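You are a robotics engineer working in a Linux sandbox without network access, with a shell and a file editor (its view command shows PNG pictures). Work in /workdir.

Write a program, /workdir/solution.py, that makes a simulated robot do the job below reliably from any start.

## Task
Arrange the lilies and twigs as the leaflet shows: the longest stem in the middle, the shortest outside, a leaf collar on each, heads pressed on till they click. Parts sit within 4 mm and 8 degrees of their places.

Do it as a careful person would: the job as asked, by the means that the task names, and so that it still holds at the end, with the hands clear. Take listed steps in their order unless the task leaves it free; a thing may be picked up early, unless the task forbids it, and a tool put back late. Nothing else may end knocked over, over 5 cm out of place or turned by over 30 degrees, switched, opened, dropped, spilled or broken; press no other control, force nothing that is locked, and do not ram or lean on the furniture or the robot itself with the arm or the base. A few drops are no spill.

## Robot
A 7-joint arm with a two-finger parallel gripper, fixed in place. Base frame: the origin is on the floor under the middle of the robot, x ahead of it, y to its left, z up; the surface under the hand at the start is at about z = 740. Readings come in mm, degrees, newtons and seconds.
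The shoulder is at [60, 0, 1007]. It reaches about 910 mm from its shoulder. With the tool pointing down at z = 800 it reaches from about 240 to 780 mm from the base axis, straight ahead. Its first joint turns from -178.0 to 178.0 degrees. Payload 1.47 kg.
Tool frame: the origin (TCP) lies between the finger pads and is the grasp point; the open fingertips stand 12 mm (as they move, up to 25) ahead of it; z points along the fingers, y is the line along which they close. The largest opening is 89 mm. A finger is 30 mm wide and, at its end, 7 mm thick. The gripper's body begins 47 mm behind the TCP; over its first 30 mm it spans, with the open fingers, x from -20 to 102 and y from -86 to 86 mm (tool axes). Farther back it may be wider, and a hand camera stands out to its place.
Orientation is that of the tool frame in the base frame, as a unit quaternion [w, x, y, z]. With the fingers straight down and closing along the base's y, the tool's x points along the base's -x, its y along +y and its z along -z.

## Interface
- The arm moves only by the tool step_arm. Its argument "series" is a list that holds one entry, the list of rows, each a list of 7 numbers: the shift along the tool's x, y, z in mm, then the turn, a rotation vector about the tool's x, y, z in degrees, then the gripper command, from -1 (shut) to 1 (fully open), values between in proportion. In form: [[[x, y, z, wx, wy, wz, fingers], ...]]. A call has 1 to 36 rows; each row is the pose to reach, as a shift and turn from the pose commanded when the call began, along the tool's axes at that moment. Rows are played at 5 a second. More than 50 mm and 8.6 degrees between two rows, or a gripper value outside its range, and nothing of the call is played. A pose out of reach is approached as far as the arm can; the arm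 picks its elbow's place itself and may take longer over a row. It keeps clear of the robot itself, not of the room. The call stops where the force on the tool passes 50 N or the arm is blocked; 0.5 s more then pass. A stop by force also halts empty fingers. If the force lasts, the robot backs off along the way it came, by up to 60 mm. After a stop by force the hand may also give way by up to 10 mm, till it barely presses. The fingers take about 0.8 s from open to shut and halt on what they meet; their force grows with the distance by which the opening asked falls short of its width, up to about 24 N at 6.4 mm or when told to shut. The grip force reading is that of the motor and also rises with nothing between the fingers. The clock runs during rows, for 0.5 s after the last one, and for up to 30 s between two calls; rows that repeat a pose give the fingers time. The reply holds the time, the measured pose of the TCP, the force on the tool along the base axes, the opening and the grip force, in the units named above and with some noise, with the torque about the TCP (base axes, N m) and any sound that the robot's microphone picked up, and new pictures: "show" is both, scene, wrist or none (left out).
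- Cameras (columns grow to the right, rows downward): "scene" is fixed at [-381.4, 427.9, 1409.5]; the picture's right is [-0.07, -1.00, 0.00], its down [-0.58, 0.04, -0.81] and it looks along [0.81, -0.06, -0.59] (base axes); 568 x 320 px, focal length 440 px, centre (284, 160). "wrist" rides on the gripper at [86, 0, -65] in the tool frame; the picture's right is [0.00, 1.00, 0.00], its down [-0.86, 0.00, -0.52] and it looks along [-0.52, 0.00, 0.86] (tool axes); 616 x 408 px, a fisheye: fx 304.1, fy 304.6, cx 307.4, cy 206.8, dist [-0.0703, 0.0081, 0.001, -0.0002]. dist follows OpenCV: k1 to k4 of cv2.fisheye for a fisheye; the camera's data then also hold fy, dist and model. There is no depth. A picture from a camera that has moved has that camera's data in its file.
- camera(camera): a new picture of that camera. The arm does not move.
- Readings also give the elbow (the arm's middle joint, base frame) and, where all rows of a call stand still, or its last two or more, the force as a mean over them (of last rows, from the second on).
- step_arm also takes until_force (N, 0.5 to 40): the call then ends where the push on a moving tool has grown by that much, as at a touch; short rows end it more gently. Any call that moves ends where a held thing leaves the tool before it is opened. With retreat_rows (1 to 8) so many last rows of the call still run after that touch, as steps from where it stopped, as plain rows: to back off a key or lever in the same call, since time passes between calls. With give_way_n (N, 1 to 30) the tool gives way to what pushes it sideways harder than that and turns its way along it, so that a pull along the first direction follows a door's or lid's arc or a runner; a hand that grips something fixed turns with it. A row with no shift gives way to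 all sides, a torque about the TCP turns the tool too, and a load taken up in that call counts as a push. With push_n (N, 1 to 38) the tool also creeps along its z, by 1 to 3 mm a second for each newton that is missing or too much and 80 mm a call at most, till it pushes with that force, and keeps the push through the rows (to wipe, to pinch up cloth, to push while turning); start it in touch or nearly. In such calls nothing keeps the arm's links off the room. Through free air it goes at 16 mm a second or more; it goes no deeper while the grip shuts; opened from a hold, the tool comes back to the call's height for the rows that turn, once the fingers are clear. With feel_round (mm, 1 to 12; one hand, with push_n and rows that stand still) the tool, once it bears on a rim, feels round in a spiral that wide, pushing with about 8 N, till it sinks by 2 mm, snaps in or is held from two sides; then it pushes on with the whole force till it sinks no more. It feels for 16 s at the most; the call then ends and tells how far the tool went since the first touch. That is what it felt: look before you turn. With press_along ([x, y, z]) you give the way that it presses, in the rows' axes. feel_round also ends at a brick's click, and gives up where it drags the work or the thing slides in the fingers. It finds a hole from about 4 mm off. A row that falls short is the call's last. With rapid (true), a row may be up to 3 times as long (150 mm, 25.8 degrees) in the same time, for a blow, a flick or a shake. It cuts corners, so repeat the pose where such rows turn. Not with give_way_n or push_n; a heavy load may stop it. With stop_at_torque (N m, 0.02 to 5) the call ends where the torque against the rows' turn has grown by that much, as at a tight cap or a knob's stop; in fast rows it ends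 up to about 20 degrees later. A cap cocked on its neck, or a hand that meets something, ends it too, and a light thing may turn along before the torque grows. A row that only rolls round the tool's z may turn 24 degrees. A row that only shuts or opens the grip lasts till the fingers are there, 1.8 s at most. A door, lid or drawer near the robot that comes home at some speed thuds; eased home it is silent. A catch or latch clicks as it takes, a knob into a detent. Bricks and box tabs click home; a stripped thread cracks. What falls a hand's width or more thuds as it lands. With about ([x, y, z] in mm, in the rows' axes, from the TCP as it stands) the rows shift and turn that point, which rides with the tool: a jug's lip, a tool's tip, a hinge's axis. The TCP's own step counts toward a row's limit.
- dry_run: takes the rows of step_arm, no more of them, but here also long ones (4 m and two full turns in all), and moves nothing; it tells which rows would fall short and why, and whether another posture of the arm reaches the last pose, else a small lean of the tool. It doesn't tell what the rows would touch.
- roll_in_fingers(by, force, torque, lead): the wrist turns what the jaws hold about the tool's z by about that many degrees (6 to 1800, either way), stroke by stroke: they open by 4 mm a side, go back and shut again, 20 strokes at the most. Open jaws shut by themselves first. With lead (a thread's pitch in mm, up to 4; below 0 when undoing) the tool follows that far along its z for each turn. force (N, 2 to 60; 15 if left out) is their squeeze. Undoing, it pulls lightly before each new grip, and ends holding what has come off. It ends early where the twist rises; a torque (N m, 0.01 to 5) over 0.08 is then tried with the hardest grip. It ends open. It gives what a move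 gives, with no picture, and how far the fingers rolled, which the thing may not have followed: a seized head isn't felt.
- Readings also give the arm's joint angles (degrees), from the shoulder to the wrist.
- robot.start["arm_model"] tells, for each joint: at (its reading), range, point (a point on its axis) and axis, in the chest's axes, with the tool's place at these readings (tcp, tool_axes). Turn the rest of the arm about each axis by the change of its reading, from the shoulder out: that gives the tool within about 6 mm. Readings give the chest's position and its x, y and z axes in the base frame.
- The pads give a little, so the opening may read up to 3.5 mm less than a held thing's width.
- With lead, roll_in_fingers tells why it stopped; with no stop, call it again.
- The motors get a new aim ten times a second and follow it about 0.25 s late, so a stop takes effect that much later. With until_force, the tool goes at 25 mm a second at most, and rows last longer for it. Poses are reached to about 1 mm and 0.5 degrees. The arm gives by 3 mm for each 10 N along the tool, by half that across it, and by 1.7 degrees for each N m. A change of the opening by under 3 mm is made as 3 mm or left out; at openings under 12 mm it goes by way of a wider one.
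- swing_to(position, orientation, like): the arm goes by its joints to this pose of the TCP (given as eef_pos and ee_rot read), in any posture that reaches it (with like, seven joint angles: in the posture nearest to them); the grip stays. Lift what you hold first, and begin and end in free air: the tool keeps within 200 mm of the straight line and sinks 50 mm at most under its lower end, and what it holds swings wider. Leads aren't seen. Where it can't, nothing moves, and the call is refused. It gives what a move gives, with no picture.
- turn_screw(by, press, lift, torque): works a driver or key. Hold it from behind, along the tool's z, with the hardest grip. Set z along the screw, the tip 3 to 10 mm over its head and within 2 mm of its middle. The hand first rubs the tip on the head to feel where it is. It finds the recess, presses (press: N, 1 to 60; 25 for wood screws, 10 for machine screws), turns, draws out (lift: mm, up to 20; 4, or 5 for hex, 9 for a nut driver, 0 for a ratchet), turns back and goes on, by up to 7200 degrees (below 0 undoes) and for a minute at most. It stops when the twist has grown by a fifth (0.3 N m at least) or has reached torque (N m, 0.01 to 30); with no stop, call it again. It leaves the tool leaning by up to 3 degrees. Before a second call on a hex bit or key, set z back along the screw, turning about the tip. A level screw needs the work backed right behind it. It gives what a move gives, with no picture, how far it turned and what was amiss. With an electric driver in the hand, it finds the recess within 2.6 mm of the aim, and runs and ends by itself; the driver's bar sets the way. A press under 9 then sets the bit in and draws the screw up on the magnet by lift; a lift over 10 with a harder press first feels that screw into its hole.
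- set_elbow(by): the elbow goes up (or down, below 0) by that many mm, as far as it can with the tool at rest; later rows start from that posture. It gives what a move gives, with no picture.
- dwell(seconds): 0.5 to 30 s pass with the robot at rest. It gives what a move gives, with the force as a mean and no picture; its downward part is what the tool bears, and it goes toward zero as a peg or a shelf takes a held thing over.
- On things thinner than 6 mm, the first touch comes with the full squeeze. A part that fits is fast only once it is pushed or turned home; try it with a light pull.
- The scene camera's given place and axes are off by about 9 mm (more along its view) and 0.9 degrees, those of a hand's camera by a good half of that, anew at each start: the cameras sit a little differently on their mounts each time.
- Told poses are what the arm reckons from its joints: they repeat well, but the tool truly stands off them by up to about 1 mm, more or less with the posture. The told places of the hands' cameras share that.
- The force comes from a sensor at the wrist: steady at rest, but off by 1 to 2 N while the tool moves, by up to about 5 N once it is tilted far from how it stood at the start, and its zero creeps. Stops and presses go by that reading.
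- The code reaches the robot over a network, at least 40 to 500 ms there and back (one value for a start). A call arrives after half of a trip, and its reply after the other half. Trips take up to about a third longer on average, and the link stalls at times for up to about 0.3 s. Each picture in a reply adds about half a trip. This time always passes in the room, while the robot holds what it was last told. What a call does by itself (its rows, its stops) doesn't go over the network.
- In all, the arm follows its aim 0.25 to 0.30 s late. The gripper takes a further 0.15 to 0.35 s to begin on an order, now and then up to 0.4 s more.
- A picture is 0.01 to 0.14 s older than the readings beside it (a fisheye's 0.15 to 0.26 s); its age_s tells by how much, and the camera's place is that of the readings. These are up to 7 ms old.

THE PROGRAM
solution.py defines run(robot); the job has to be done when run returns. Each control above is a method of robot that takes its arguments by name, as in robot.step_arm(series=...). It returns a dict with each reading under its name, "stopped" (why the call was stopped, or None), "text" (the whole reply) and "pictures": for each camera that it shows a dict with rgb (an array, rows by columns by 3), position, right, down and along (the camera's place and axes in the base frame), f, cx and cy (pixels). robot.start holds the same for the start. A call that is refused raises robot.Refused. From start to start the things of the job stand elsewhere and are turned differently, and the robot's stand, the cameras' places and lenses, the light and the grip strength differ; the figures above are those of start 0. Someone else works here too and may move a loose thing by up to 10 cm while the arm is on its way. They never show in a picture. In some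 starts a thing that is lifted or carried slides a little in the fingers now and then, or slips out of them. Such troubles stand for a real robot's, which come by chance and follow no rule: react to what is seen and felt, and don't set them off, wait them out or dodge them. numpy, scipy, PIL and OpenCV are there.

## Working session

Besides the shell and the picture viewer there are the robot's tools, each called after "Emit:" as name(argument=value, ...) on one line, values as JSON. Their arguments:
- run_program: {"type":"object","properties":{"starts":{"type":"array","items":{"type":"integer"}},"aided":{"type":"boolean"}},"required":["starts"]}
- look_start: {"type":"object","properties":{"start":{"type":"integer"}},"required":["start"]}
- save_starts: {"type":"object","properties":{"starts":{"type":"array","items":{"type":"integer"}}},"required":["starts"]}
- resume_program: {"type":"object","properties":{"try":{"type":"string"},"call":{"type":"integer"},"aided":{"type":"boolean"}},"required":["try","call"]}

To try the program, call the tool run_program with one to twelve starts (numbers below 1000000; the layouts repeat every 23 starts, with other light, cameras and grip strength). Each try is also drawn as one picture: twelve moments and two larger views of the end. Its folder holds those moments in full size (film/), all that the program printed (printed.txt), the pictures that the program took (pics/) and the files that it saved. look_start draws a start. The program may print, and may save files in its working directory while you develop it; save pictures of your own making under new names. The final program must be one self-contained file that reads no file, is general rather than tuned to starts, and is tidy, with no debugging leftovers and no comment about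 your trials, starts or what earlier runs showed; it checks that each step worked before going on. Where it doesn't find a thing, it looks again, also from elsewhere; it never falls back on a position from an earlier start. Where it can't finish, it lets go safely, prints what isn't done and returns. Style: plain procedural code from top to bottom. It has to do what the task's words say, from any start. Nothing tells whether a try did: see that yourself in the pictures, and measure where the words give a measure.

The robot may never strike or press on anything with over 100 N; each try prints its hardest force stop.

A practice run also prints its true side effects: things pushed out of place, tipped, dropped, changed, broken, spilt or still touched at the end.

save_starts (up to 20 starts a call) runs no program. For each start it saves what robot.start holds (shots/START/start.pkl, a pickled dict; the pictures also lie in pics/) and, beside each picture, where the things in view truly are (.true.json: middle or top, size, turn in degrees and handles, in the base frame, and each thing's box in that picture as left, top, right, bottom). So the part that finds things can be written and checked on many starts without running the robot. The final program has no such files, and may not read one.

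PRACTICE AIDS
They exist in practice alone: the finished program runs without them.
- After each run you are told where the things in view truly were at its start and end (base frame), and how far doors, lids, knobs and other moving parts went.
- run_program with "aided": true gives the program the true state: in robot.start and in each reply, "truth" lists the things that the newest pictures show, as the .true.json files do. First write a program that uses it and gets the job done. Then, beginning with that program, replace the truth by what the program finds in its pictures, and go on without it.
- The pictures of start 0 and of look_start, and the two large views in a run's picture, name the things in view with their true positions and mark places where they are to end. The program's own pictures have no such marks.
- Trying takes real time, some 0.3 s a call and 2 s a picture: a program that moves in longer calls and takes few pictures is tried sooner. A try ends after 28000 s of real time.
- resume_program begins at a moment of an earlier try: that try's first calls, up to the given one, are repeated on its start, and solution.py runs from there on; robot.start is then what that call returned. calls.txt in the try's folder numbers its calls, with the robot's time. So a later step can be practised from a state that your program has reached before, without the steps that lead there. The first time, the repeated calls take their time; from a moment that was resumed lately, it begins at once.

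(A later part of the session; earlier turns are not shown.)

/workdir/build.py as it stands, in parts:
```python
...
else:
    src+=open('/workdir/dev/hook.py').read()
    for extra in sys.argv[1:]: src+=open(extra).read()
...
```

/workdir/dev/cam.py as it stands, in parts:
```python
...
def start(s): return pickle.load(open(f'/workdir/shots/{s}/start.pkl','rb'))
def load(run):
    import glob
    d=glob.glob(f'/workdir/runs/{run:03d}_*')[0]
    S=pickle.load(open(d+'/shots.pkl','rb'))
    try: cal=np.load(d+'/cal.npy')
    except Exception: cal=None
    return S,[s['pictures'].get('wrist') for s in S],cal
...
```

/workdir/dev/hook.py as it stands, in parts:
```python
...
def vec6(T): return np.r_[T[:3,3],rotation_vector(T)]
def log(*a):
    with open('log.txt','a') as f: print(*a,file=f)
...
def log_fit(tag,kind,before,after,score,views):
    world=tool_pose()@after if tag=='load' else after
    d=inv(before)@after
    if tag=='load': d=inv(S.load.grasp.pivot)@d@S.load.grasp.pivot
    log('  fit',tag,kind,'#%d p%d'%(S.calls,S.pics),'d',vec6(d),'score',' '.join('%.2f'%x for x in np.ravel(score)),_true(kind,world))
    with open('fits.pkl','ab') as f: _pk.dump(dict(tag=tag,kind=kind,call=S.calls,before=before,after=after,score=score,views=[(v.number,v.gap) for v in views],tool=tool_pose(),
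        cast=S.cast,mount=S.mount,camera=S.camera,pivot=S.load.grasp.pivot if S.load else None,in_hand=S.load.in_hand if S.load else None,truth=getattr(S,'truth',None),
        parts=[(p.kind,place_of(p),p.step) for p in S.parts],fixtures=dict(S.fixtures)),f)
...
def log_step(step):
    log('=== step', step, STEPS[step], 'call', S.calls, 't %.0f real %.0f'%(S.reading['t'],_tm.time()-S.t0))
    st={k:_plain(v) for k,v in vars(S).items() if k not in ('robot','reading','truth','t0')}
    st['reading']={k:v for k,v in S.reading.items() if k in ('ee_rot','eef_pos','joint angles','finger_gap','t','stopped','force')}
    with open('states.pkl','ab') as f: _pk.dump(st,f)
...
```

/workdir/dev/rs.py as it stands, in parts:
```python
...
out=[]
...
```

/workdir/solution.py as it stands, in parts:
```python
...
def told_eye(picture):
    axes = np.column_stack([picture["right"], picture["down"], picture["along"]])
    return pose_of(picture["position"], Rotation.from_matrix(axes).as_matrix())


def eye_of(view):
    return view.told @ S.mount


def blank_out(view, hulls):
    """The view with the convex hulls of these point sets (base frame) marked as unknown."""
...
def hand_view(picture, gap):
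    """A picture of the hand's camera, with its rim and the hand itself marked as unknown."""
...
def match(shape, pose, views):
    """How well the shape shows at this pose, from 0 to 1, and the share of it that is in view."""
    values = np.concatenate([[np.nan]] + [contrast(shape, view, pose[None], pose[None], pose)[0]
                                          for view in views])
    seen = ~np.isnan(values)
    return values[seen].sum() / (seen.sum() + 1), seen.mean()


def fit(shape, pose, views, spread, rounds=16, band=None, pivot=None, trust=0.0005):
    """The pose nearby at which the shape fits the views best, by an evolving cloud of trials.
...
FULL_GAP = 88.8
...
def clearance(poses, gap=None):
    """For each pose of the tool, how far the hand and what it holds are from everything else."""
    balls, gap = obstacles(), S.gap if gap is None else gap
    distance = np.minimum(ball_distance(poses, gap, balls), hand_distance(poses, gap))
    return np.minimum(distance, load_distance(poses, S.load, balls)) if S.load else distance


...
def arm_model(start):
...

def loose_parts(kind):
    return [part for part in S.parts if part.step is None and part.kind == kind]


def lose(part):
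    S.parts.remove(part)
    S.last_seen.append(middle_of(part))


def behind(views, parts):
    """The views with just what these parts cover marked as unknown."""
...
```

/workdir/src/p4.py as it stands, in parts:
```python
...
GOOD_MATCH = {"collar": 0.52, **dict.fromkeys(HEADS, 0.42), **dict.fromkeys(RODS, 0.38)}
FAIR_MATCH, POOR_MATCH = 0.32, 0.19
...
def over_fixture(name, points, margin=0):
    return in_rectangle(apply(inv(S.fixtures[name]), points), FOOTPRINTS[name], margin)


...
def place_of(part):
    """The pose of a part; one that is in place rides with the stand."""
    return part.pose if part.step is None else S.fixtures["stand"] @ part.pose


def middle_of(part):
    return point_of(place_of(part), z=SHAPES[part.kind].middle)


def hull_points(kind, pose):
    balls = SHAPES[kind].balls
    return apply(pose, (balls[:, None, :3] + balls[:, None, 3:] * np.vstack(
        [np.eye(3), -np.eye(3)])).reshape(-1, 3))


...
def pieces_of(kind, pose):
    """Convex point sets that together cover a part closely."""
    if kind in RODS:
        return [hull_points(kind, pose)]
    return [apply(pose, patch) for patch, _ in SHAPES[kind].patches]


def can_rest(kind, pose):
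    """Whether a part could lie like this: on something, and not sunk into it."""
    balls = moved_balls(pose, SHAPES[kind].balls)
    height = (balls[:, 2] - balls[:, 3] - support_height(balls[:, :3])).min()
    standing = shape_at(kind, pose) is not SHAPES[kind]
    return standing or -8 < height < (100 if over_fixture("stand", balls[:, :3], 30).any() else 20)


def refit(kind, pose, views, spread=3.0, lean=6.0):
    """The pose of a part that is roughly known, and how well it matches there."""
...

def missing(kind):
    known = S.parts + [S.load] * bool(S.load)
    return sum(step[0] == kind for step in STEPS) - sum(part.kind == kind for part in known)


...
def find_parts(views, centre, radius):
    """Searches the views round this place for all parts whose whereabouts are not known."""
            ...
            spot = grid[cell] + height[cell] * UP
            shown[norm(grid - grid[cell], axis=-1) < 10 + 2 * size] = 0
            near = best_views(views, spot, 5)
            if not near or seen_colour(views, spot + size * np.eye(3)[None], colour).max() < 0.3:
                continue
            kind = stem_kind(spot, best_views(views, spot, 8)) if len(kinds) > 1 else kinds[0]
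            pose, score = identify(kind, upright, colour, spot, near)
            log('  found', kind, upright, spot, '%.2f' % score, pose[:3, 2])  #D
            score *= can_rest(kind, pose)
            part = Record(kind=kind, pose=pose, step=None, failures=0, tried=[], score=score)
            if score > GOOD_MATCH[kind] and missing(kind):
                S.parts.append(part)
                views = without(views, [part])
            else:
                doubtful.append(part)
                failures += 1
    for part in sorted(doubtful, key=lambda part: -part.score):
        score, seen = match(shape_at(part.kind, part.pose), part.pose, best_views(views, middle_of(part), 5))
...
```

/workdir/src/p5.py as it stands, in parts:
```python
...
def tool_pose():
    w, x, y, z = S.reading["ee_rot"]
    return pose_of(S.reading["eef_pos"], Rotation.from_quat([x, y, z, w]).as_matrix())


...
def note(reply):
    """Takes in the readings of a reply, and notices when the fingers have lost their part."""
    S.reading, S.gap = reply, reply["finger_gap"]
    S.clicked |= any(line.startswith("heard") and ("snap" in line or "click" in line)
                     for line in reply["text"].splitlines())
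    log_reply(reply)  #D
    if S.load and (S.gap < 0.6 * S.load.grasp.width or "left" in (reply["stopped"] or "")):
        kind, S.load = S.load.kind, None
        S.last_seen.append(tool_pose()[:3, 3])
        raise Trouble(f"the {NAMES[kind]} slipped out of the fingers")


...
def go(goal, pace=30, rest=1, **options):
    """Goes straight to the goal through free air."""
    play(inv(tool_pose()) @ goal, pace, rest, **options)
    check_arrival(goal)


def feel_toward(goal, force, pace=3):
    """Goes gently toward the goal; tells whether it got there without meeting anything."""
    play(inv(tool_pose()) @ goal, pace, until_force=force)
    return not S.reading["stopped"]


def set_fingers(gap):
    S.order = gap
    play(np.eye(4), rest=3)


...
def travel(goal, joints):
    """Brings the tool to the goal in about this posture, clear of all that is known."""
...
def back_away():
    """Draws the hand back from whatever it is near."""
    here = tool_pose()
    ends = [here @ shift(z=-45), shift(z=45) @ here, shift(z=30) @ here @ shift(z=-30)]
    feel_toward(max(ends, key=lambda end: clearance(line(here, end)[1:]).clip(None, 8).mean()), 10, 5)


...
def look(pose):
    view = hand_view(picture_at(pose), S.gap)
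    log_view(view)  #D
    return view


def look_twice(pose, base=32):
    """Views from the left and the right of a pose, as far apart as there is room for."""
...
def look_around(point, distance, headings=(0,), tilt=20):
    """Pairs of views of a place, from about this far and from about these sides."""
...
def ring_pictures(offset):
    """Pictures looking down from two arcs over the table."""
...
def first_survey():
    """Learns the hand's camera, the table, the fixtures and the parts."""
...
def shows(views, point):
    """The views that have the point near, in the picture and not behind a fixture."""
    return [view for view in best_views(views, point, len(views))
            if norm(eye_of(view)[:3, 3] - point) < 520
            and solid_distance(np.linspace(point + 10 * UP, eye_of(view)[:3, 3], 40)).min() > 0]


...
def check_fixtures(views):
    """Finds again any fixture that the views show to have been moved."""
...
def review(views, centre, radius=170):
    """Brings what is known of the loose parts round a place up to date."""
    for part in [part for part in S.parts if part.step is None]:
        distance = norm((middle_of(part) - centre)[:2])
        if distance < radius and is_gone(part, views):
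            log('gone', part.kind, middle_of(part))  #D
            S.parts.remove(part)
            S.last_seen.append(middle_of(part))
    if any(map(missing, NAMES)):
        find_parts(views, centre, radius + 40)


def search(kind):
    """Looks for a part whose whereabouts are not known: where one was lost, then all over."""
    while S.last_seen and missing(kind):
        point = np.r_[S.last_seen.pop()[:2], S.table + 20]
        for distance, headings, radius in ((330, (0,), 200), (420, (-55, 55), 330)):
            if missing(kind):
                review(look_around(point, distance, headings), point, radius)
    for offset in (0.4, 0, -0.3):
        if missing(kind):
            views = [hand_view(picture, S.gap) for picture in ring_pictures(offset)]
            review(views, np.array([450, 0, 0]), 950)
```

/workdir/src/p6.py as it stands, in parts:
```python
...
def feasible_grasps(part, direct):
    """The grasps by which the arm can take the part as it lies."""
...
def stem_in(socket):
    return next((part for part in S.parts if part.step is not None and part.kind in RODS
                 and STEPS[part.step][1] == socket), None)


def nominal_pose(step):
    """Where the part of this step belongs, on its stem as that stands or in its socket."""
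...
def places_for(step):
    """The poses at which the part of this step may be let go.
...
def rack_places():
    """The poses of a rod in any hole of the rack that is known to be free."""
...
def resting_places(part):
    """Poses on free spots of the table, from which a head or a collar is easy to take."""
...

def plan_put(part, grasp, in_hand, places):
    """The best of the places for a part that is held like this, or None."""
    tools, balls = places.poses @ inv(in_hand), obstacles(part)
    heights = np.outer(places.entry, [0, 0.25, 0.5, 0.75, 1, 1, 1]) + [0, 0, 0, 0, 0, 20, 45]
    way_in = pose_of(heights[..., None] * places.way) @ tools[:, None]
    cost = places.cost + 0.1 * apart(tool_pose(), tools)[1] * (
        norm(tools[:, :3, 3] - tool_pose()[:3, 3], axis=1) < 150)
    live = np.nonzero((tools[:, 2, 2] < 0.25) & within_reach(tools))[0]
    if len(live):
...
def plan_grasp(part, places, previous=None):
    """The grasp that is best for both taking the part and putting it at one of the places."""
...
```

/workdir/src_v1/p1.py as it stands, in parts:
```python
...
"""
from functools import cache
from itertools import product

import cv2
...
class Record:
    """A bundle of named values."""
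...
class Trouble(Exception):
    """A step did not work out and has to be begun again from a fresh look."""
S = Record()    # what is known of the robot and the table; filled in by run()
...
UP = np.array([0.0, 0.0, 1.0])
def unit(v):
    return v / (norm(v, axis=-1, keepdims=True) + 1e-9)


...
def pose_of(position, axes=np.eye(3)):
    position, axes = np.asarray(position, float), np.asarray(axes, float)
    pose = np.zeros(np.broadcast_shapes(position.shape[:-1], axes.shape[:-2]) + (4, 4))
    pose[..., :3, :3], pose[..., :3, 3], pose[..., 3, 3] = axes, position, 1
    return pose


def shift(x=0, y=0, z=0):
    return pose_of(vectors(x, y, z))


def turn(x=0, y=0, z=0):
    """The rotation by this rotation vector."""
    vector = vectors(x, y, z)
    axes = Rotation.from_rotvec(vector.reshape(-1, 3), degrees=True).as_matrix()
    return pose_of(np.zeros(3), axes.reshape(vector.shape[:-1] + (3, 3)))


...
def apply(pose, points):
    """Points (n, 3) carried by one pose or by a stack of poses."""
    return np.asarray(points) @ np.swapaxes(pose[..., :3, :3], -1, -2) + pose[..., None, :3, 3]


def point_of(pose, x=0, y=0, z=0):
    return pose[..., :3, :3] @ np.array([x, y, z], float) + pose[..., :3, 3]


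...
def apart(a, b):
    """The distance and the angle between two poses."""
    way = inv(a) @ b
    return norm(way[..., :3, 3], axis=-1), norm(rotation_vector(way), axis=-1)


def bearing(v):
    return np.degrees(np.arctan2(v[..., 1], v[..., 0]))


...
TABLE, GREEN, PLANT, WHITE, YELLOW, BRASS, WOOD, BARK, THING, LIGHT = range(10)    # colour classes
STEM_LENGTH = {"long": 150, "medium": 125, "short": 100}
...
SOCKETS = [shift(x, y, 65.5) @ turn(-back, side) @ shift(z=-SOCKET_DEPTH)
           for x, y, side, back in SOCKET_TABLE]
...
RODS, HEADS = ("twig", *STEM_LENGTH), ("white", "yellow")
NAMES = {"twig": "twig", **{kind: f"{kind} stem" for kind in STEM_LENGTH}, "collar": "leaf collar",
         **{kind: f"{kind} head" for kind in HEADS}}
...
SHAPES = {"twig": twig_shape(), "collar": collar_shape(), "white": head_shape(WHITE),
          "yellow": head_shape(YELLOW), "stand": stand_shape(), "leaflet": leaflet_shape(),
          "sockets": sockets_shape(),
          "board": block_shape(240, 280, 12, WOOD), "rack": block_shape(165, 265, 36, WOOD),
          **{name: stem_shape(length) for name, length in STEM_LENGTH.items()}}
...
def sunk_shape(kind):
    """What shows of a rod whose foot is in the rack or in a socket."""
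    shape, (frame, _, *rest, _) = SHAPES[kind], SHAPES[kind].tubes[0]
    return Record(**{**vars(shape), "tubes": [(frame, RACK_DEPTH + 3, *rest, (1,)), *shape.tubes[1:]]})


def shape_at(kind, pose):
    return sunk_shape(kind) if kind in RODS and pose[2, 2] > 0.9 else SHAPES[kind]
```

```bash
cd /workdir && cat > src/p7.py <<'E'


# ---------------------------------------------------------------- taking a part

# How unsure a part's seat in the fingers is, when it is snug and when it has slid.
IN_HAND_SPREADS = {
    "twig": ((1, 0.5, 0.7, 1.5, 0.7, 5), (3, 0.7, 5, 2.5, 5, 20)),
    "collar": ((0.8, 0.3, 0.5, 0.7, 1.2, 2), (4, 0.5, 3, 2, 10, 8)),
    **dict.fromkeys(STEM_LENGTH, ((0.7, 0.3, 0.7, 0.4, 0.7, 0), (2, 0.4, 5, 0.7, 5, 0))),
    **dict.fromkeys(HEADS, ((1, 0.5, 1, 1.5, 2, 3), (4, 0.7, 4, 3, 10, 6)))}


def see_part(part, views, spread):
    """Measures a loose part afresh; one that fits badly may have been turned over or aside."""
    others = [other for other in S.parts if other is not part]
    clear = unconfused(views, part.kind, others)
    if match(shape_at(part.kind, part.pose), part.pose, clear)[1] < 0.5:
        clear = views
    pose, score = refit(part.kind, part.pose, clear, spread, 2 * spread)
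    log_fit('part', part.kind, part.pose, pose, score, clear)  #D
    if score < GOOD_MATCH[part.kind] + 0.15 and part.step is None:
        known, S.parts = S.parts, others[:]
        find_parts(views, middle_of(part), 50)
        for found in S.parts[len(others):]:
            if found.kind == part.kind and found.score > score + 0.08:
                pose, score = found.pose, found.score
                log_fit('anew', part.kind, part.pose, pose, score, clear)  #D
        S.parts = known
    latest, seen = match(shape_at(part.kind, pose), pose, clear[-1:])
    if score < FAIR_MATCH or seen > 0.25 and latest < POOR_MATCH:
        lose(part)
        raise Trouble(f"the {NAMES[part.kind]} is not where it was")
    part.pose = pose


def approach(part, grasp, places):
    """Brings the open fingers near the part, looking at it on the way; gives the grasp to use."""
    if S.order > 35:
        set_fingers(25)
    views = []
    for _ in range(6):
        travel(grasp.tool @ shift(z=-70), grasp.joints)
        if views:
            set_fingers(grasp.opening)
            views = views[:2] + [look(grasp.tool @ shift(z=-42))]
            see_part(part, views, 1)
        else:
            views = look_twice(grasp.tool @ shift(z=-70))
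            check_fixtures(views)
            review(views, middle_of(part))
            if part not in S.parts:
                raise Trouble(f"the {NAMES[part.kind]} has been moved")
            see_part(part, views, 3)
        before, grasp = grasp, plan_grasp(part, places, grasp)
        if grasp is None:
            raise Trouble(f"the {NAMES[part.kind]} cannot be taken as it lies")
        distance, angle = apart(before.tool, grasp.tool)
        if len(views) == 3 and distance < 8 and angle < 12 and grasp.width == before.width:
            return grasp
        if angle > 60:
            views = []
    raise Trouble(f"the {NAMES[part.kind]} is hard to make out")


def grip(part, grasp, places):
    """Closes the fingers on a part, with a grasp that lets it be put at one of the places."""
    part.failures += 1
    grasp = approach(part, grasp, places)
    part.tried.append(grasp.style)
    go(grasp.tool @ shift(z=-36))
    feel_toward(grasp.tool, 5)
    if apart(tool_pose(), grasp.tool)[0] > 4:
        raise Trouble(f"the fingers met something on their way to the {NAMES[part.kind]}")
    set_fingers(0)
    log('gap', S.gap, grasp.width, vec6(inv(grasp.tool) @ tool_pose()))  #D
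    if abs(S.gap - grasp.width) > 2.5 + 0.08 * grasp.width:
        set_fingers(grasp.opening)
        raise Trouble(f"the fingers did not close on the {NAMES[part.kind]} as planned")
    S.parts.remove(part)
    S.load = Record(kind=part.kind, part=part, grasp=grasp, in_hand=grasp.in_hand, failures=0)


def take(part, grasp, places):
    """Grips a part and lifts it clear."""
    grip(part, grasp, places)
    way = part.pose[:3, 2] if part.pose[2, 2] > 0.9 else UP
    height = 75 if over_fixture("stand", part.pose[None, :3, 3])[0] else 55
    if not feel_toward(pose_of(height * way) @ tool_pose(), 8, 5):
        raise Trouble(f"the {NAMES[part.kind]} caught on something")


def see_load(views):
    """Measures how the part sits in the fingers, from what these views have in common."""
    shape, before, pivot = SHAPES[S.load.kind], S.load.in_hand, S.load.grasp.pivot
    still = [Record(lens=views[0].lens, told=S.camera, maps=np.min([v.maps for v in views], 0))]
    snug, slid = IN_HAND_SPREADS[S.load.kind]
    poses = [fit(shape, before, still, snug, pivot=pivot, trust=0.004),
             fit(shape, fit(shape, before, still, slid, band=3, pivot=pivot, trust=0.004), still,
                 snug, pivot=pivot, trust=0.002)]
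    scores = [match(shape, pose, still)[0] for pose in poses]
    S.load.in_hand = poses[int(scores[1] > scores[0] + 0.05)]
    log_fit('load', S.load.kind, before, S.load.in_hand, scores, views)  #D


# ---------------------------------------------------------------- checking what is in place

def parts_in(socket):
    return [part for part in S.parts if part.step is not None and STEPS[part.step][1] == socket]


def see_stand(views):
    """Measures the stand afresh, by its sockets."""
    shape, before = SHAPES["sockets"], S.fixtures["stand"]
    poses = [fit(shape, pose, views, (1.2, 1.2, 0, 0, 0, 0.3), 10, trust=0.003)
             for pose in (before, fit(shape, before, views, (5, 5, 0, 0, 0, 1.5), 8, band=3))]
    scores = [match(shape, pose, views)[0] for pose in poses]
    S.fixtures["stand"] = poses[int(scores[1] > scores[0] + 0.05)]
    log_fit('stand', 'stand', before, S.fixtures["stand"], scores, views)  #D


def see_rod(socket, views):
    """Measures how the rod in a socket leans, with all that it carries; gives how well it shows."""
    rod = stem_in(socket)
    shape, before = sunk_shape(rod.kind), place_of(rod)
    views = unconfused(views, rod.kind, [part for part in S.parts if part is not rod])
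    pose = before.copy()
    pose[:3, 3] += point_of(S.fixtures["stand"] @ SOCKETS[socket], z=14) - point_of(before, z=14)
    pose = fit(shape, pose, views, (0.7, 0.7, 0, 1.8, 1.8, 0), pivot=shift(z=14), trust=0.003)
    score, seen = match(shape, pose, views)
    log_fit('rod%d' % socket, rod.kind, before, pose, (score, seen), views)  #D
    if score > FAIR_MATCH:
        change = inv(S.fixtures["stand"]) @ pose @ inv(rod.pose)
        for part in parts_in(socket):
            part.pose = change @ part.pose
    return score, seen


def see_placed(part, views):
    """Measures a part that is in place; gives how well it shows and how much of it is in view."""
    kind, socket, _ = STEPS[part.step]
    if kind in RODS:
        return see_rod(socket, views)
    shape, before = SHAPES[kind], place_of(part)
    views = unconfused(views, kind, [other for other in S.parts if other not in parts_in(socket)])
    pose = fit(shape, before, views, (1.2, 1.2, 2, 1.5, 1.5, 5), trust=0.002)
    score, seen = match(shape, pose, views)
    if score > FAIR_MATCH and seen > 0.25:
        part.pose = inv(S.fixtures["stand"]) @ pose
    log_fit('placed', kind, before, pose, (score, seen, *misfit(part)), views)  #D
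    return score, seen


def misfit(part):
    """How much too high a collar or a head sits, and how far it is turned off its direction."""
    error, period = inv(nominal_pose(part.step)) @ place_of(part), 180 if part.kind == "collar" else 60
    return error[2, 3], (bearing(error[:3, 0]) + period / 2) % period - period / 2


def is_askew(part):
    height, twist = misfit(part)
    return part.kind == "collar" and (height > 3.5 or abs(twist) > 5)


def confirm(part, views):
    """Makes sure that a part is in its place, in doubt by looks from the sides; else it is lost."""
    score, seen = see_placed(part, views)
    if score > GOOD_MATCH[part.kind] and seen > 0.15 and (part.kind in RODS or not is_askew(part)):
        return
    score, seen = see_placed(part, look_around(middle_of(part), 230, (-45, 45), tilt=45))
    if score < POOR_MATCH and seen > 0.15:
        for gone in parts_in(STEPS[part.step][1]) if part.kind in RODS else [part]:
            lose(gone)
        raise Trouble(f"a {NAMES[part.kind]} is not in its place")


def inspect():
    """Looks over the whole arrangement."""
    views = look_around(point_of(S.fixtures["stand"], z=120), 330, (-40, 40), tilt=35)
    check_fixtures(views)
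    for part in sorted((part for part in S.parts if part.step is not None), key=lambda p: p.step):
        confirm(part, views)


# ---------------------------------------------------------------- putting a part in place

def see_place(step, views):
    """Measures the socket or the stem that is to take the part in the fingers."""
    kind, socket, _ = STEPS[step]
    views = [blank_out(view, [piece for piece, _ in pieces_of(kind, view.tool @ S.load.in_hand)])
             for view in views]
    see_stand(views)
    if kind not in RODS:
        score, seen = see_rod(socket, views)
        if score < POOR_MATCH and seen > 0.15:
            confirm(stem_in(socket), [])
            raise Trouble("the stem was hard to see")


def plan_for_load(places):
    plan = plan_put(S.load, S.load.grasp, S.load.in_hand, places)
    if plan is None:
        raise Trouble(f"the {NAMES[S.load.kind]} cannot be put down as it is held")
    return plan


def tool_over(plan, height=0.0):
    """The tool's pose that holds the part this far over its place."""
    return pose_of(height * plan.way) @ plan.pose @ inv(S.load.in_hand)


def height_over(plan):
    return (tool_pose()[:3, 3] - tool_over(plan)[:3, 3]) @ plan.way


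def line_up(step):
    """Brings the part just over its place, looking at both on the way; gives the plan."""
    plan = plan_for_load(places_for(step))
    for _ in range(3):
        travel(plan.hover, plan.joints)
        views = look_twice(plan.hover)
        check_fixtures(views)
        see_load(views)
        see_place(step, views)
        before, plan = plan, plan_for_load(places_for(step))
        if apart(before.hover, plan.hover)[1] < 20:
            break
    travel(plan.hover, plan.joints)
    relative = inv(nominal_pose(step)) @ plan.pose
    for _ in range(3):
        near = tool_over(plan, plan.entry + 15)
        views = views[:2] + look_twice(near, 20)
        see_load(views[2:])
        see_place(step, views)
        plan.pose = nominal_pose(step) @ relative
        if apart(near, tool_over(plan, plan.entry + 15))[0] < 7:
            break
    return plan


def engage(plan):
    """Lowers the part until it has gone in, trying a little aside whenever it meets the rim."""
    aim, enough = plan.pose, min(12, 0.55 * plan.entry)
    across = unit(np.cross(plan.way, tool_pose()[:3, 1]))
    sideways = np.array([across, np.cross(plan.way, across)])
    for offset in ((0, 0), (-2, 0), (2, 0), (0, 2), (0, -2), (-4, 0), (4, 0)):
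        plan.pose = pose_of(offset @ sideways) @ aim
        go(tool_over(plan, plan.entry + 7))
        free = feel_toward(tool_over(plan, -2), 4.5, 2)
        log('engage', offset, free, 'height %.1f of %.1f' % (height_over(plan), plan.entry), S.reading['force'])  #D
        if plan.entry - height_over(plan) > enough:
            return
        go(pose_of(7 * plan.way) @ tool_pose())
    raise Trouble(f"the {NAMES[S.load.kind]} does not go in")


def press_home(plan):
    """Presses a head on until it clicks."""
    for force in (18, 26):
        if not S.clicked:
            free = feel_toward(pose_of(-(3 + 0.4 * force) * plan.way) @ tool_pose(), force, 0.4)
            log('press', free, S.clicked, 'height %.1f' % height_over(plan), S.reading['force'])  #D
    if not S.clicked:
        go(pose_of((plan.entry + 25) * plan.way) @ tool_pose(), 10)
        raise Trouble("the head did not click")


def let_go(plan, step=None):
    """Opens the fingers and draws the hand away; gives the part."""
    load, S.load = S.load, None
    part, pose = load.part, tool_pose() @ load.in_hand
    if step is not None:
        spin = bearing((inv(nominal_pose(step)) @ pose)[:3, 0])
        pose = inv(S.fixtures["stand"]) @ nominal_pose(step) @ turn(z=spin)
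    part.pose, part.step = pose, step
    S.parts.append(part)
    set_fingers(load.grasp.opening)
    here = tool_pose()
    feel_toward(here @ shift(z=-65) if plan.along_tool else pose_of(65 * plan.way) @ here, 6, 5)
    return part


def leave_in_place(plan, step):
    part = let_go(plan, step)
    views = look_twice(tool_pose())
    see_stand(views)
    if part.kind not in RODS:
        see_rod(STEPS[step][1], views)
    confirm(part, views)


def put(step):
    """Puts the part in the fingers in its place and checks it there."""
    plan = line_up(step)
    S.clicked = False
    engage(plan)
    if S.load.kind in HEADS:
        press_home(plan)
    leave_in_place(plan, step)


def straighten(collar):
    """Turns a collar to its direction and seats it, without taking it off its stem."""
    step, stand = collar.step, S.fixtures["stand"]
    pose = place_of(collar) @ shift(z=-misfit(collar)[0]) @ turn(z=-misfit(collar)[1])
    places = Record(poses=pose[None], way=pose[:3, 2], entry=np.zeros(1), cost=np.zeros(1), direct=True)
    collar.pose, collar.step = place_of(collar), None
    try:
        grasp = plan_grasp(collar, places)
        if grasp is None:
            raise Trouble("a leaf collar sits askew and cannot be reached")
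        grip(collar, grasp, places)
    except Trouble:
        collar.pose, collar.step = inv(stand) @ collar.pose, step
        raise
    plan = Record(pose=pose, way=places.way, along_tool=True)
    feel_toward(tool_over(plan, -1), 5, 2)
    leave_in_place(plan, step)


# ---------------------------------------------------------------- making parts easier to take

def set_aside():
    """Puts the part in the fingers back in the rack, or down on a free spot of the table."""
    plan = plan_for_load(spare_places(S.load.part))
    for _ in range(2):
        travel(plan.hover, plan.joints)
        views = look_twice(plan.hover, 20)
        see_load(views)
        before, plan = plan, plan_for_load(spare_places(S.load.part))
        if apart(before.hover, plan.hover)[0] < 60:
            break
    travel(plan.hover, plan.joints)
    if S.load.kind in RODS:
        engage(plan)
    else:
        go(tool_over(plan, 10))
        feel_toward(tool_over(plan, -14), 4, 2)
    part = let_go(plan)
    part.failures, part.tried = 0, []


def move_aside(part):
    """Lays a part where it is easy to take; tells whether there was a way to do so."""
    part.pose, step, part.step = place_of(part), part.step, None
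    places = spare_places(part)
    grasp = plan_grasp(part, places)
    if grasp is None:
        if step is not None:
            part.pose, part.step = inv(S.fixtures["stand"]) @ part.pose, step
        return False
    take(part, grasp, places)
    set_aside()
    return True


def free_up(parts):
    """Lays one of these parts better, if need be after moving away what hems it in."""
    for part in parts:
        if move_aside(part):
            return
    for part in parts:
        def distance(other):
            return norm((middle_of(other) - middle_of(part))[:2]) - 40 * (other.kind in RODS)
        near = [other for other in S.parts if other is not part and distance(other) < 100
                and (other.step is None or other.kind == "twig")]
        for other in sorted(near, key=distance):
            if move_aside(other) and move_aside(part):
                return
    lose(parts[0])
    raise Trouble(f"no {NAMES[parts[0].kind]} can be taken as it lies")


def in_the_way(part):
    """Whether a loose part lies on the stand, or would be hard to take once the rods stand there."""
    if part.step is not None or part.failures > 2:
        return False
    if over_fixture("stand", hull_points(part.kind, part.pose)).any():
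        return True
    if next_step() > 0 or part.kind in RODS or not over_fixture("stand", middle_of(part)[None], 140)[0]:
        return False
    known = S.parts
    S.parts = known + [Record(kind=kind, pose=SOCKETS[socket], step=step)
                       for step, (kind, socket, _) in enumerate(STEPS) if kind in RODS]
    cost = min((grasp.cost for grasp in feasible_grasps(part, direct=True)), default=np.inf)
    S.parts = known
    return cost > 90


# ---------------------------------------------------------------- the job

def fetch(step):
    """Takes a part for this step, or else makes one easier to take."""
    kind, places = STEPS[step][0], places_for(step)
    if not loose_parts(kind):
        search_table(kind)
    options = [(plan_grasp(part, places), part) for part in loose_parts(kind) if part.failures < 3]
    options = [(grasp.cost + 60 * part.failures, grasp, part) for grasp, part in options if grasp]
    if options:
        _, grasp, part = min(options, key=lambda option: option[0])
        take(part, grasp, places)
    else:
        free_up(sorted(loose_parts(kind), key=lambda part: part.failures))


def next_step():
    return min(set(range(len(STEPS) + 1)) - {part.step for part in S.parts})


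def askew_collars():
    return [part for part in S.parts if part.step is not None and part.kind == "collar" and is_askew(part)]


def advance(step):
    """Does the next thing that the job calls for; tells whether all is done."""
    if S.load and (step == len(STEPS) or S.load.kind != STEPS[step][0] or S.load.failures > 2):
        return set_aside()
    if not S.load:
        search_last_seen()
        for collar in askew_collars():
            if collar.failures < 4:
                collar.failures += 1
                return straighten(collar)
        for part in filter(in_the_way, S.parts[:]):
            if move_aside(part):
                return False
        if step == len(STEPS):
            inspect()
            return all(collar.failures >= 4 for collar in askew_collars())
        fetch(step)
    if S.load:
        put(step)
    return False


def work():
    """Goes through the leaflet's steps, beginning a step again whenever it does not work out."""
    tries, setback = np.zeros(len(STEPS) + 1, int), None
    while tries[step := next_step()] < 14:
        tries[step] += 1
        try:
            log_step(step)  #D
            if setback:
                setback = None
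                back_away()
            if advance(step):
                log('tries', tries.tolist())  #D
                return
        except (Trouble, S.robot.Refused) as trouble:
            log('TROUBLE', trouble)  #D
            setback = trouble
            if S.load:
                S.load.failures += 1
    raise Trouble(setback or "a step took too many tries")


def let_go_safely():
    """Puts down whatever is still held and takes the hand up out of the way."""
    for action in (set_aside, put_down_here):
        if S.load:
            with suppress(Trouble, S.robot.Refused):
                back_away()
                action()
    with suppress(Trouble, S.robot.Refused):
        if clearance(tool_pose()[None])[0] < 40:
            look_around(point_of(S.fixtures["stand"], z=120), 400)


def put_down_here():
    feel_toward(shift(z=S.table - tool_pose()[2, 3]) @ tool_pose(), 4, 8)
    let_go(Record(way=UP, along_tool=True))


def report():
    placed = {part.step for part in S.parts}
    for step, (kind, socket, _) in enumerate(STEPS):
        if step not in placed:
            print(f"Not done: the {NAMES[kind]} at socket {socket + 1}.")
    for collar in askew_collars():
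        print(f"Not done: the leaf collar at socket {STEPS[collar.step][1] + 1} sits askew.")
    if next_step() == len(STEPS) and not askew_collars():
        print("All twigs, stems, collars and heads are in place.")


def begin(robot):
    S.robot, S.load, S.clicked = robot, None, False
    note(robot.start)
    S.order, S.arm = FULL_GAP, arm_model(robot.start)
    S.camera, S.mount = inv(tool_pose()) @ told_eye(robot.start["pictures"]["wrist"]), np.eye(4)
    S.table, S.fixtures, S.parts, S.last_seen = 740, {}, [], []
    S.floor = S.table + 280


def run(robot):
    begin(robot)
    try:
        first_survey()
        work()
    except (Trouble, robot.Refused) as trouble:
        print(f"Giving up: {trouble}.")
    if "stand" in S.fixtures:
        let_go_safely()
    report()
E
python - <<'E'
s=open('src/p1.py').read()
s=s.replace("from functools import cache\nfrom itertools import product\n","from contextlib import suppress\nfrom functools import cache\n")
open('src/p1.py','w').write(s)
s=open('src/p4.py').read()
s=s.replace('''    """Convex point sets that together cover a part closely."""
    if kind in RODS:
        return [hull_points(kind, pose)]
    return [apply(pose, patch) for patch, _ in SHAPES[kind].patches]
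''','''    """Convex point sets that together cover a part closely, each with its colour."""
    if kind in RODS:
        return [(hull_points(kind, pose), BARK if kind == "twig" else GREEN)]
    return [(apply(pose, patch), GREEN if colour == PLANT else colour)
            for patch, colour in SHAPES[kind].patches]


def unconfused(views, kind, parts):
    """The views with all of these parts that has a colour of this kind marked as unknown."""
    colours = {colour for _, colour in pieces_of(kind, np.eye(4))}
    pieces = [piece for part in parts for piece, colour in pieces_of(part.kind, place_of(part))
              if colour in colours]
    return [blank_out(view, [piece for piece in pieces if apply(inv(eye_of(view)), piece)[:, 2].min() > 0])
            for view in views]
''')
s=s.replace("            score *= can_rest(kind, pose)\n","            score *= can_rest(kind, pose) and match(shape_at(kind, pose), pose, near)[1] > 0.25\n")
s=s.replace('''def missing(kind):''','''def loose_parts(kind):
    return [part for part in S.parts if part.step is None and part.kind == kind]


def lose(part):
    S.parts.remove(part)
    S.last_seen.append((part.kind, middle_of(part)))


def missing(kind):''')
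open('src/p4.py','w').write(s)
s=open('src/p5.py').read()
s=s.replace("S.last_seen.append(tool_pose()[:3, 3])","S.last_seen.append((kind, tool_pose()[:3, 3]))")
s=s.replace('''            S.parts.remove(part)
            S.last_seen.append(middle_of(part))
''','''            lose(part)
''')
a=s.index('def search(kind):')
s=s[:a]+'''def search_last_seen():
    """Looks for the parts that were lost, round the places where that happened."""
    while S.last_seen:
        kind, (x, y, _) = S.last_seen.pop()
        point = np.array([x, y, S.table + 20])
        for distance, headings, radius in ((330, (0,), 200), (420, (-55, 55), 330)):
            if missing(kind):
                review(look_around(point, distance, headings), point, radius)


def search_table(kind):
    """Looks all over the table for a part of this kind."""
    offset = np.random.default_rng(int(S.reading["t"])).uniform(-0.4, 0.4)
    views = [hand_view(picture, S.gap) for picture in ring_pictures(offset)]
    review(views, np.array([450, 0, 0]), 950)
    if not loose_parts(kind):
        raise Trouble(f"no {NAMES[kind]} is to be seen")
'''
open('src/p5.py','w').write(s)
s=open('src/p6.py').read()
s=s.replace('''def plan_put(part,''','''def spare_places(part):
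    return rack_places() if part.kind in RODS else resting_places(part)


def plan_put(part,''')
open('src/p6.py','w').write(s)
h=open('dev/hook.py').read()
h=h.replace("log('=== step', step, STEPS[step],","log('=== step', step, STEPS[step:step+1],")
open('dev/hook.py','w').write(h)
s=open('dev/rs.py').read()
s=s.replace("    work()\n","    try: work()\n    except Trouble as t: print('Giving up',t)\n    let_go_safely(); report()\n")
open('dev/rs.py','w').write(s)
E
cat > dev/lint.py <<'E'
import ast,sys,builtins,symtable
src=open('/workdir/solution.py').read(); top=symtable.symtable(src,'s','exec')
g={s.get_name() for s in top.get_symbols() if s.is_assigned() or s.is_imported() or s.is_namespace()}|set(dir(builtins)); used=set()
def walk(t):
    for s in t.get_symbols():
        if s.is_referenced() and (s.is_global() or t is top):
            used.add(s.get_name())
            if s.get_name() not in g: print('undefined',s.get_name(),'in',t.get_name())
        elif t is not top and s.is_assigned() and not s.is_referenced() and not t.get_children() and s.get_name()!='_': print('unused local',s.get_name(),'in',t.get_name())
    for c in t.get_children(): walk(c)
walk(top); print('unused',sorted(g-used-set(dir(builtins))))
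E
python build.py && python dev/lint.py
```

```text
2201 lines
unused local strips in blade
unused local ring in patches_of
unused local lip in sockets_shape
unused local out in sockets_shape
unused local column in sample
unused local stack in sample
unused local knots in arm_distance
unused local pegs in find_fixture
unused local colours in unconfused
unused local pieces in unconfused
unused local top in first_survey
unused local heading in rod_holds
unused ['DEFAULTS', 'log_grasps', 'run', 'stem_shape']
```

Emit:
run_program(starts=[23,25], aided=true)

```text
start 23: the program ran to its end; ended at 2815 s after 1093 calls; force stops 0; side effects: none; picture: runs/021_start23/film.png
truly, at the start (base frame, mm): wooden flower stand middle [419.0, 328.0, 773.0], turned -60.0 degrees; short green stem middle [129.0, 522.0, 796.0], turned -39.0 degrees; green leaf collar middle [335.0, 141.0, 755.0], turned -64.0 degrees; medium green stem middle [167.0, 569.0, 808.0], turned -39.0 degrees; green leaf collar middle [280.0, 215.0, 755.0], turned -155.0 degrees; long green stem middle [213.0, 531.0, 821.0], turned -39.0 degrees; green leaf collar middle [739.0, 92.0, 767.0], turned -59.0 degrees; medium green stem middle [222.0, 446.0, 808.0], turned -39.0 degrees; green leaf collar middle [546.0, 417.0, 755.0], turned 83.0 degrees; short green stem middle [175.0, 484.0, 796.0], turned -39.0 degrees; green leaf collar middle [654.0, 221.0, 767.0], turned 67.0 degrees; brown willow twig middle [228.0, 617.0, 852.0], turned -39.0 degrees; brown willow twig middle [298.0, 560.0, 852.0], turned -39.0 degrees; brown willow twig middle [279.0, 678.0, 852.0], turned -39.0 degrees; brown willow twig middle [348.0, 621.0, 852.0], turned -39.0 degrees; white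 lily head middle [402.0, 131.0, 755.0], turned -73.0 degrees
truly, at the end (base frame, mm): wooden flower stand middle [419.0, 328.0, 773.0], turned -60.0 degrees; green leaf collar middle [439.0, 253.0, 866.0], turned -175.0 degrees; medium green stem middle [437.0, 256.0, 840.0], turned -85.0 degrees; green leaf collar middle [400.0, 313.0, 891.0], turned -160.0 degrees; long green stem middle [400.0, 314.0, 853.0], turned -85.0 degrees; green leaf collar middle [329.0, 440.0, 840.0], turned 175.0 degrees; medium green stem middle [364.0, 379.0, 840.0], turned -96.0 degrees; green leaf collar middle [362.0, 382.0, 866.0], turned -121.0 degrees; short green stem middle [330.0, 437.0, 827.0], turned -71.0 degrees; green leaf collar middle [471.0, 193.0, 840.0], turned -116.0 degrees; brown willow twig middle [399.0, 451.0, 882.0], turned 18.0 degrees; brown willow twig middle [438.0, 385.0, 883.0], turned 33.0 degrees; brown willow twig middle [516.0, 248.0, 882.0], turned -49.0 degrees; brown willow twig middle [478.0, 316.0, 883.0], turned 164.0 degrees; white lily head middle [323.0, 450.0, 895.0], turned -59.0 degrees; yellow lily head middle [444.0, 248.0, 921.0], turned -58.0 degrees
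Giving up: no yellow head is to be seen.
Not done: the yellow head at socket 4.

start 25: the program ran to its end; ended at 1782 s after 702 calls; force stops 0; side effects: none; picture: runs/021_start25/film.png
truly, at the start (base frame, mm): wooden flower stand middle [527.0, 343.0, 773.0], turned 164.0 degrees; green leaf collar middle [444.0, 187.0, 755.0], turned 164.0 degrees; medium green stem middle [153.0, 522.0, 808.0], turned -68.0 degrees; green leaf collar middle [614.0, -113.0, 749.0], turned 67.0 degrees; long green stem middle [175.0, 466.0, 821.0], turned -68.0 degrees; green leaf collar middle [608.0, -71.0, 767.0], turned 19.0 degrees; medium green stem middle [142.0, 388.0, 808.0], turned -68.0 degrees; green leaf collar middle [435.0, 66.0, 755.0], turned -38.0 degrees; short green stem middle [120.0, 444.0, 796.0], turned -68.0 degrees; green leaf collar middle [858.0, 152.0, 755.0], turned -78.0 degrees; brown willow twig middle [230.0, 534.0, 852.0], turned -69.0 degrees; brown willow twig middle [264.0, 450.0, 852.0], turned -69.0 degrees; brown willow twig middle [304.0, 563.0, 852.0], turned -68.0 degrees; brown willow twig middle [337.0, 480.0, 852.0], turned -68.0 degrees; white lily head middle [887.0, -19.0, 755.0], turned -119.0 degrees; yellow lily head middle [743.0, 265.0, 755.0], turned -66.0 degrees
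truly, at the end (base frame, mm): wooden flower stand middle [527.0, 343.0, 773.0], turned 164.0 degrees; short green stem middle [400.0, 404.0, 827.0], turned -85.0 degrees; green leaf collar middle [397.0, 404.0, 840.0], turned 107.0 degrees; medium green stem middle [602.0, 344.0, 840.0], turned -99.0 degrees; green leaf collar middle [614.0, -113.0, 749.0], turned 67.0 degrees; long green stem middle [533.0, 365.0, 853.0], turned -85.0 degrees; green leaf collar middle [461.0, 386.0, 866.0], turned -132.0 degrees; medium green stem middle [464.0, 385.0, 840.0], turned -95.0 degrees; green leaf collar middle [669.0, 325.0, 840.0], turned -141.0 degrees; short green stem middle [666.0, 325.0, 827.0], turned 20.0 degrees; green leaf collar middle [606.0, 343.0, 866.0], turned 99.0 degrees; brown willow twig middle [627.0, 268.0, 882.0], turned 162.0 degrees; brown willow twig middle [474.0, 312.0, 883.0], turned 155.0 degrees; brown willow twig middle [555.0, 289.0, 883.0], turned 153.0 degrees; white lily head middle [887.0, -19.0, 755.0], turned -119.0 degrees; white lily head middle [534.0, 64.0, 765.0], turned 66.0 degrees
Giving up: no leaf collar can be taken as it lies.
Not done: the leaf collar at socket 3.
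Not done: the white head at socket 1.
Not done: the white head at socket 5.
Not done: the yellow head at socket 2.
Not done: the yellow head at socket 4.
Not done: the white head at socket 3.
```

```bash
cd /workdir && cat > sm <<'E'
#!/bin/bash
# sm run start : one-line-per-event summary
f=$(printf "runs/%03d_start%s/log.txt" $1 $2)
awk '/^=== step/{if(l)print l; l="s"$3" #"$(NF-4)" "; next} /^TROUBLE/{l=l" !"substr($0,9,60); next} /^engage/{l=l" e"; next} /^gap/{l=l" g"$2; next} /^gone/{l=l" GONE-"$2; next} /^  found/{l=l" f"; next} /fit anew/{l=l" ANEW"; next} /^  call/{if($0!~/snap/)l=l" ["substr($0,8,90)"]"; next} /^fixture/{l=l" FIX"} /^world/{l=substr($0,1,30)} END{print l}' $f | grep -vE "^s[0-9]+ #[0-9]+  g[0-9.]+ e$"
E
chmod +x sm; ./sm 21 23; echo; ./sm 21 25
```

```text
world call 26 t 71.8 mount [4.
s0 #26  g48.0
s4 #156  g6.0 e e
s5 #181  g6.0 e e
s7 #230  g6.0 e e
s8 #256  g6.0 e e
s12 #364  !the arm did not get where it was sent
s13 #405  g14.4 e e e e e e !a leaf collar is not in its place
s13 #454  f f GONE-collar f f f f f !the leaf collar has been moved
s13 #462  !the leaf collar is hard to make out
s13 #490  !the leaf collar is hard to make out
s13 #523  !there is no free way to the next place
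s13 #538  !there is no free way to the next place
s13 #539  !there is no free way to the next place
s13 #540  g84.0
s14 #594  g55.9 e e
s15 #629  g55.9 e e
s16 #658  g55.9 e e
s18 #717  g49.2
s18 #744  g55.9 e e
s19 #779  !a yellow head is not in its place
s17 #872  f GONE-yellow !the yellow head has been moved
s17 #883  f f GONE-yellow !the yellow head has been moved
s17 #895  f f f f f f f !no yellow head is to be seen
s17 #923  !no yellow head is to be seen
s17 #940  !no yellow head is to be seen
s17 #957  !no yellow head is to be seen
s17 #974  f !no yellow head is to be seen
s17 #991  !no yellow head is to be seen
s17 #1008  !no yellow head is to be seen
s17 #1025  !no yellow head is to be seen
s17 #1042  f !no yellow head is to be seen
s17 #1059  !no yellow head is to be seen
s17 #1076  !no yellow head is to be seen

world call 40 t 108.0 mount [-
s0 #40  g56.1 [52 stopped in row 5: the held thing left the tool; the commanded pose is now the measured ] !the yellow head slipped out of the fingers
s0 #52  f g34.3
s0 #78  g6.5 e e
s9 #298  g15.0 !the leaf collar cannot be put down as it is held
s9 #315  !the leaf collar cannot be put down as it is held
s9 #316  !the leaf collar cannot be put down as it is held
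s9 #317 
s11 #380  g15.6 !the leaf collar cannot be put down as it is held
s11 #399  !the leaf collar cannot be put down as it is held
s11 #400  !the leaf collar cannot be put down as it is held
s11 #401 
s11 #412  g14.3 !the leaf collar cannot be put down as it is held
s11 #427  !the leaf collar cannot be put down as it is held
s11 #428  !the leaf collar cannot be put down as it is held
s11 #429 
s12 #464  g13.9 e e e e e e e !the leaf collar does not go in
s12 #509  e e e e e e e !the leaf collar does not go in
s12 #537  e e e e e e e !the leaf collar does not go in
s12 #565 
s12 #577  f f f f f f ANEW !the leaf collar cannot be taken as it lies
s12 #580  g84.0
s13 #627  !no leaf collar can be taken as it lies
s13 #627  f f !no leaf collar can be taken as it lies
s13 #633  f f !no leaf collar can be taken as it lies
s13 #637  f f !no leaf collar can be taken as it lies
s13 #641  f f !the leaf collar cannot be taken as it lies
s13 #652  !no leaf collar can be taken as it lies
s13 #653  f f !no leaf collar can be taken as it lies
s13 #658  f f !no leaf collar can be taken as it lies
s13 #662  f f !no leaf collar can be taken as it lies
s13 #666  f f !the leaf collar cannot be taken as it lies
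s13 #677  !no leaf collar can be taken as it lies
s13 #678  f f !the leaf collar cannot be taken as it lies
s13 #696  !no leaf collar can be taken as it lies
s13 #697  f f !no leaf collar can be taken as it lies
```

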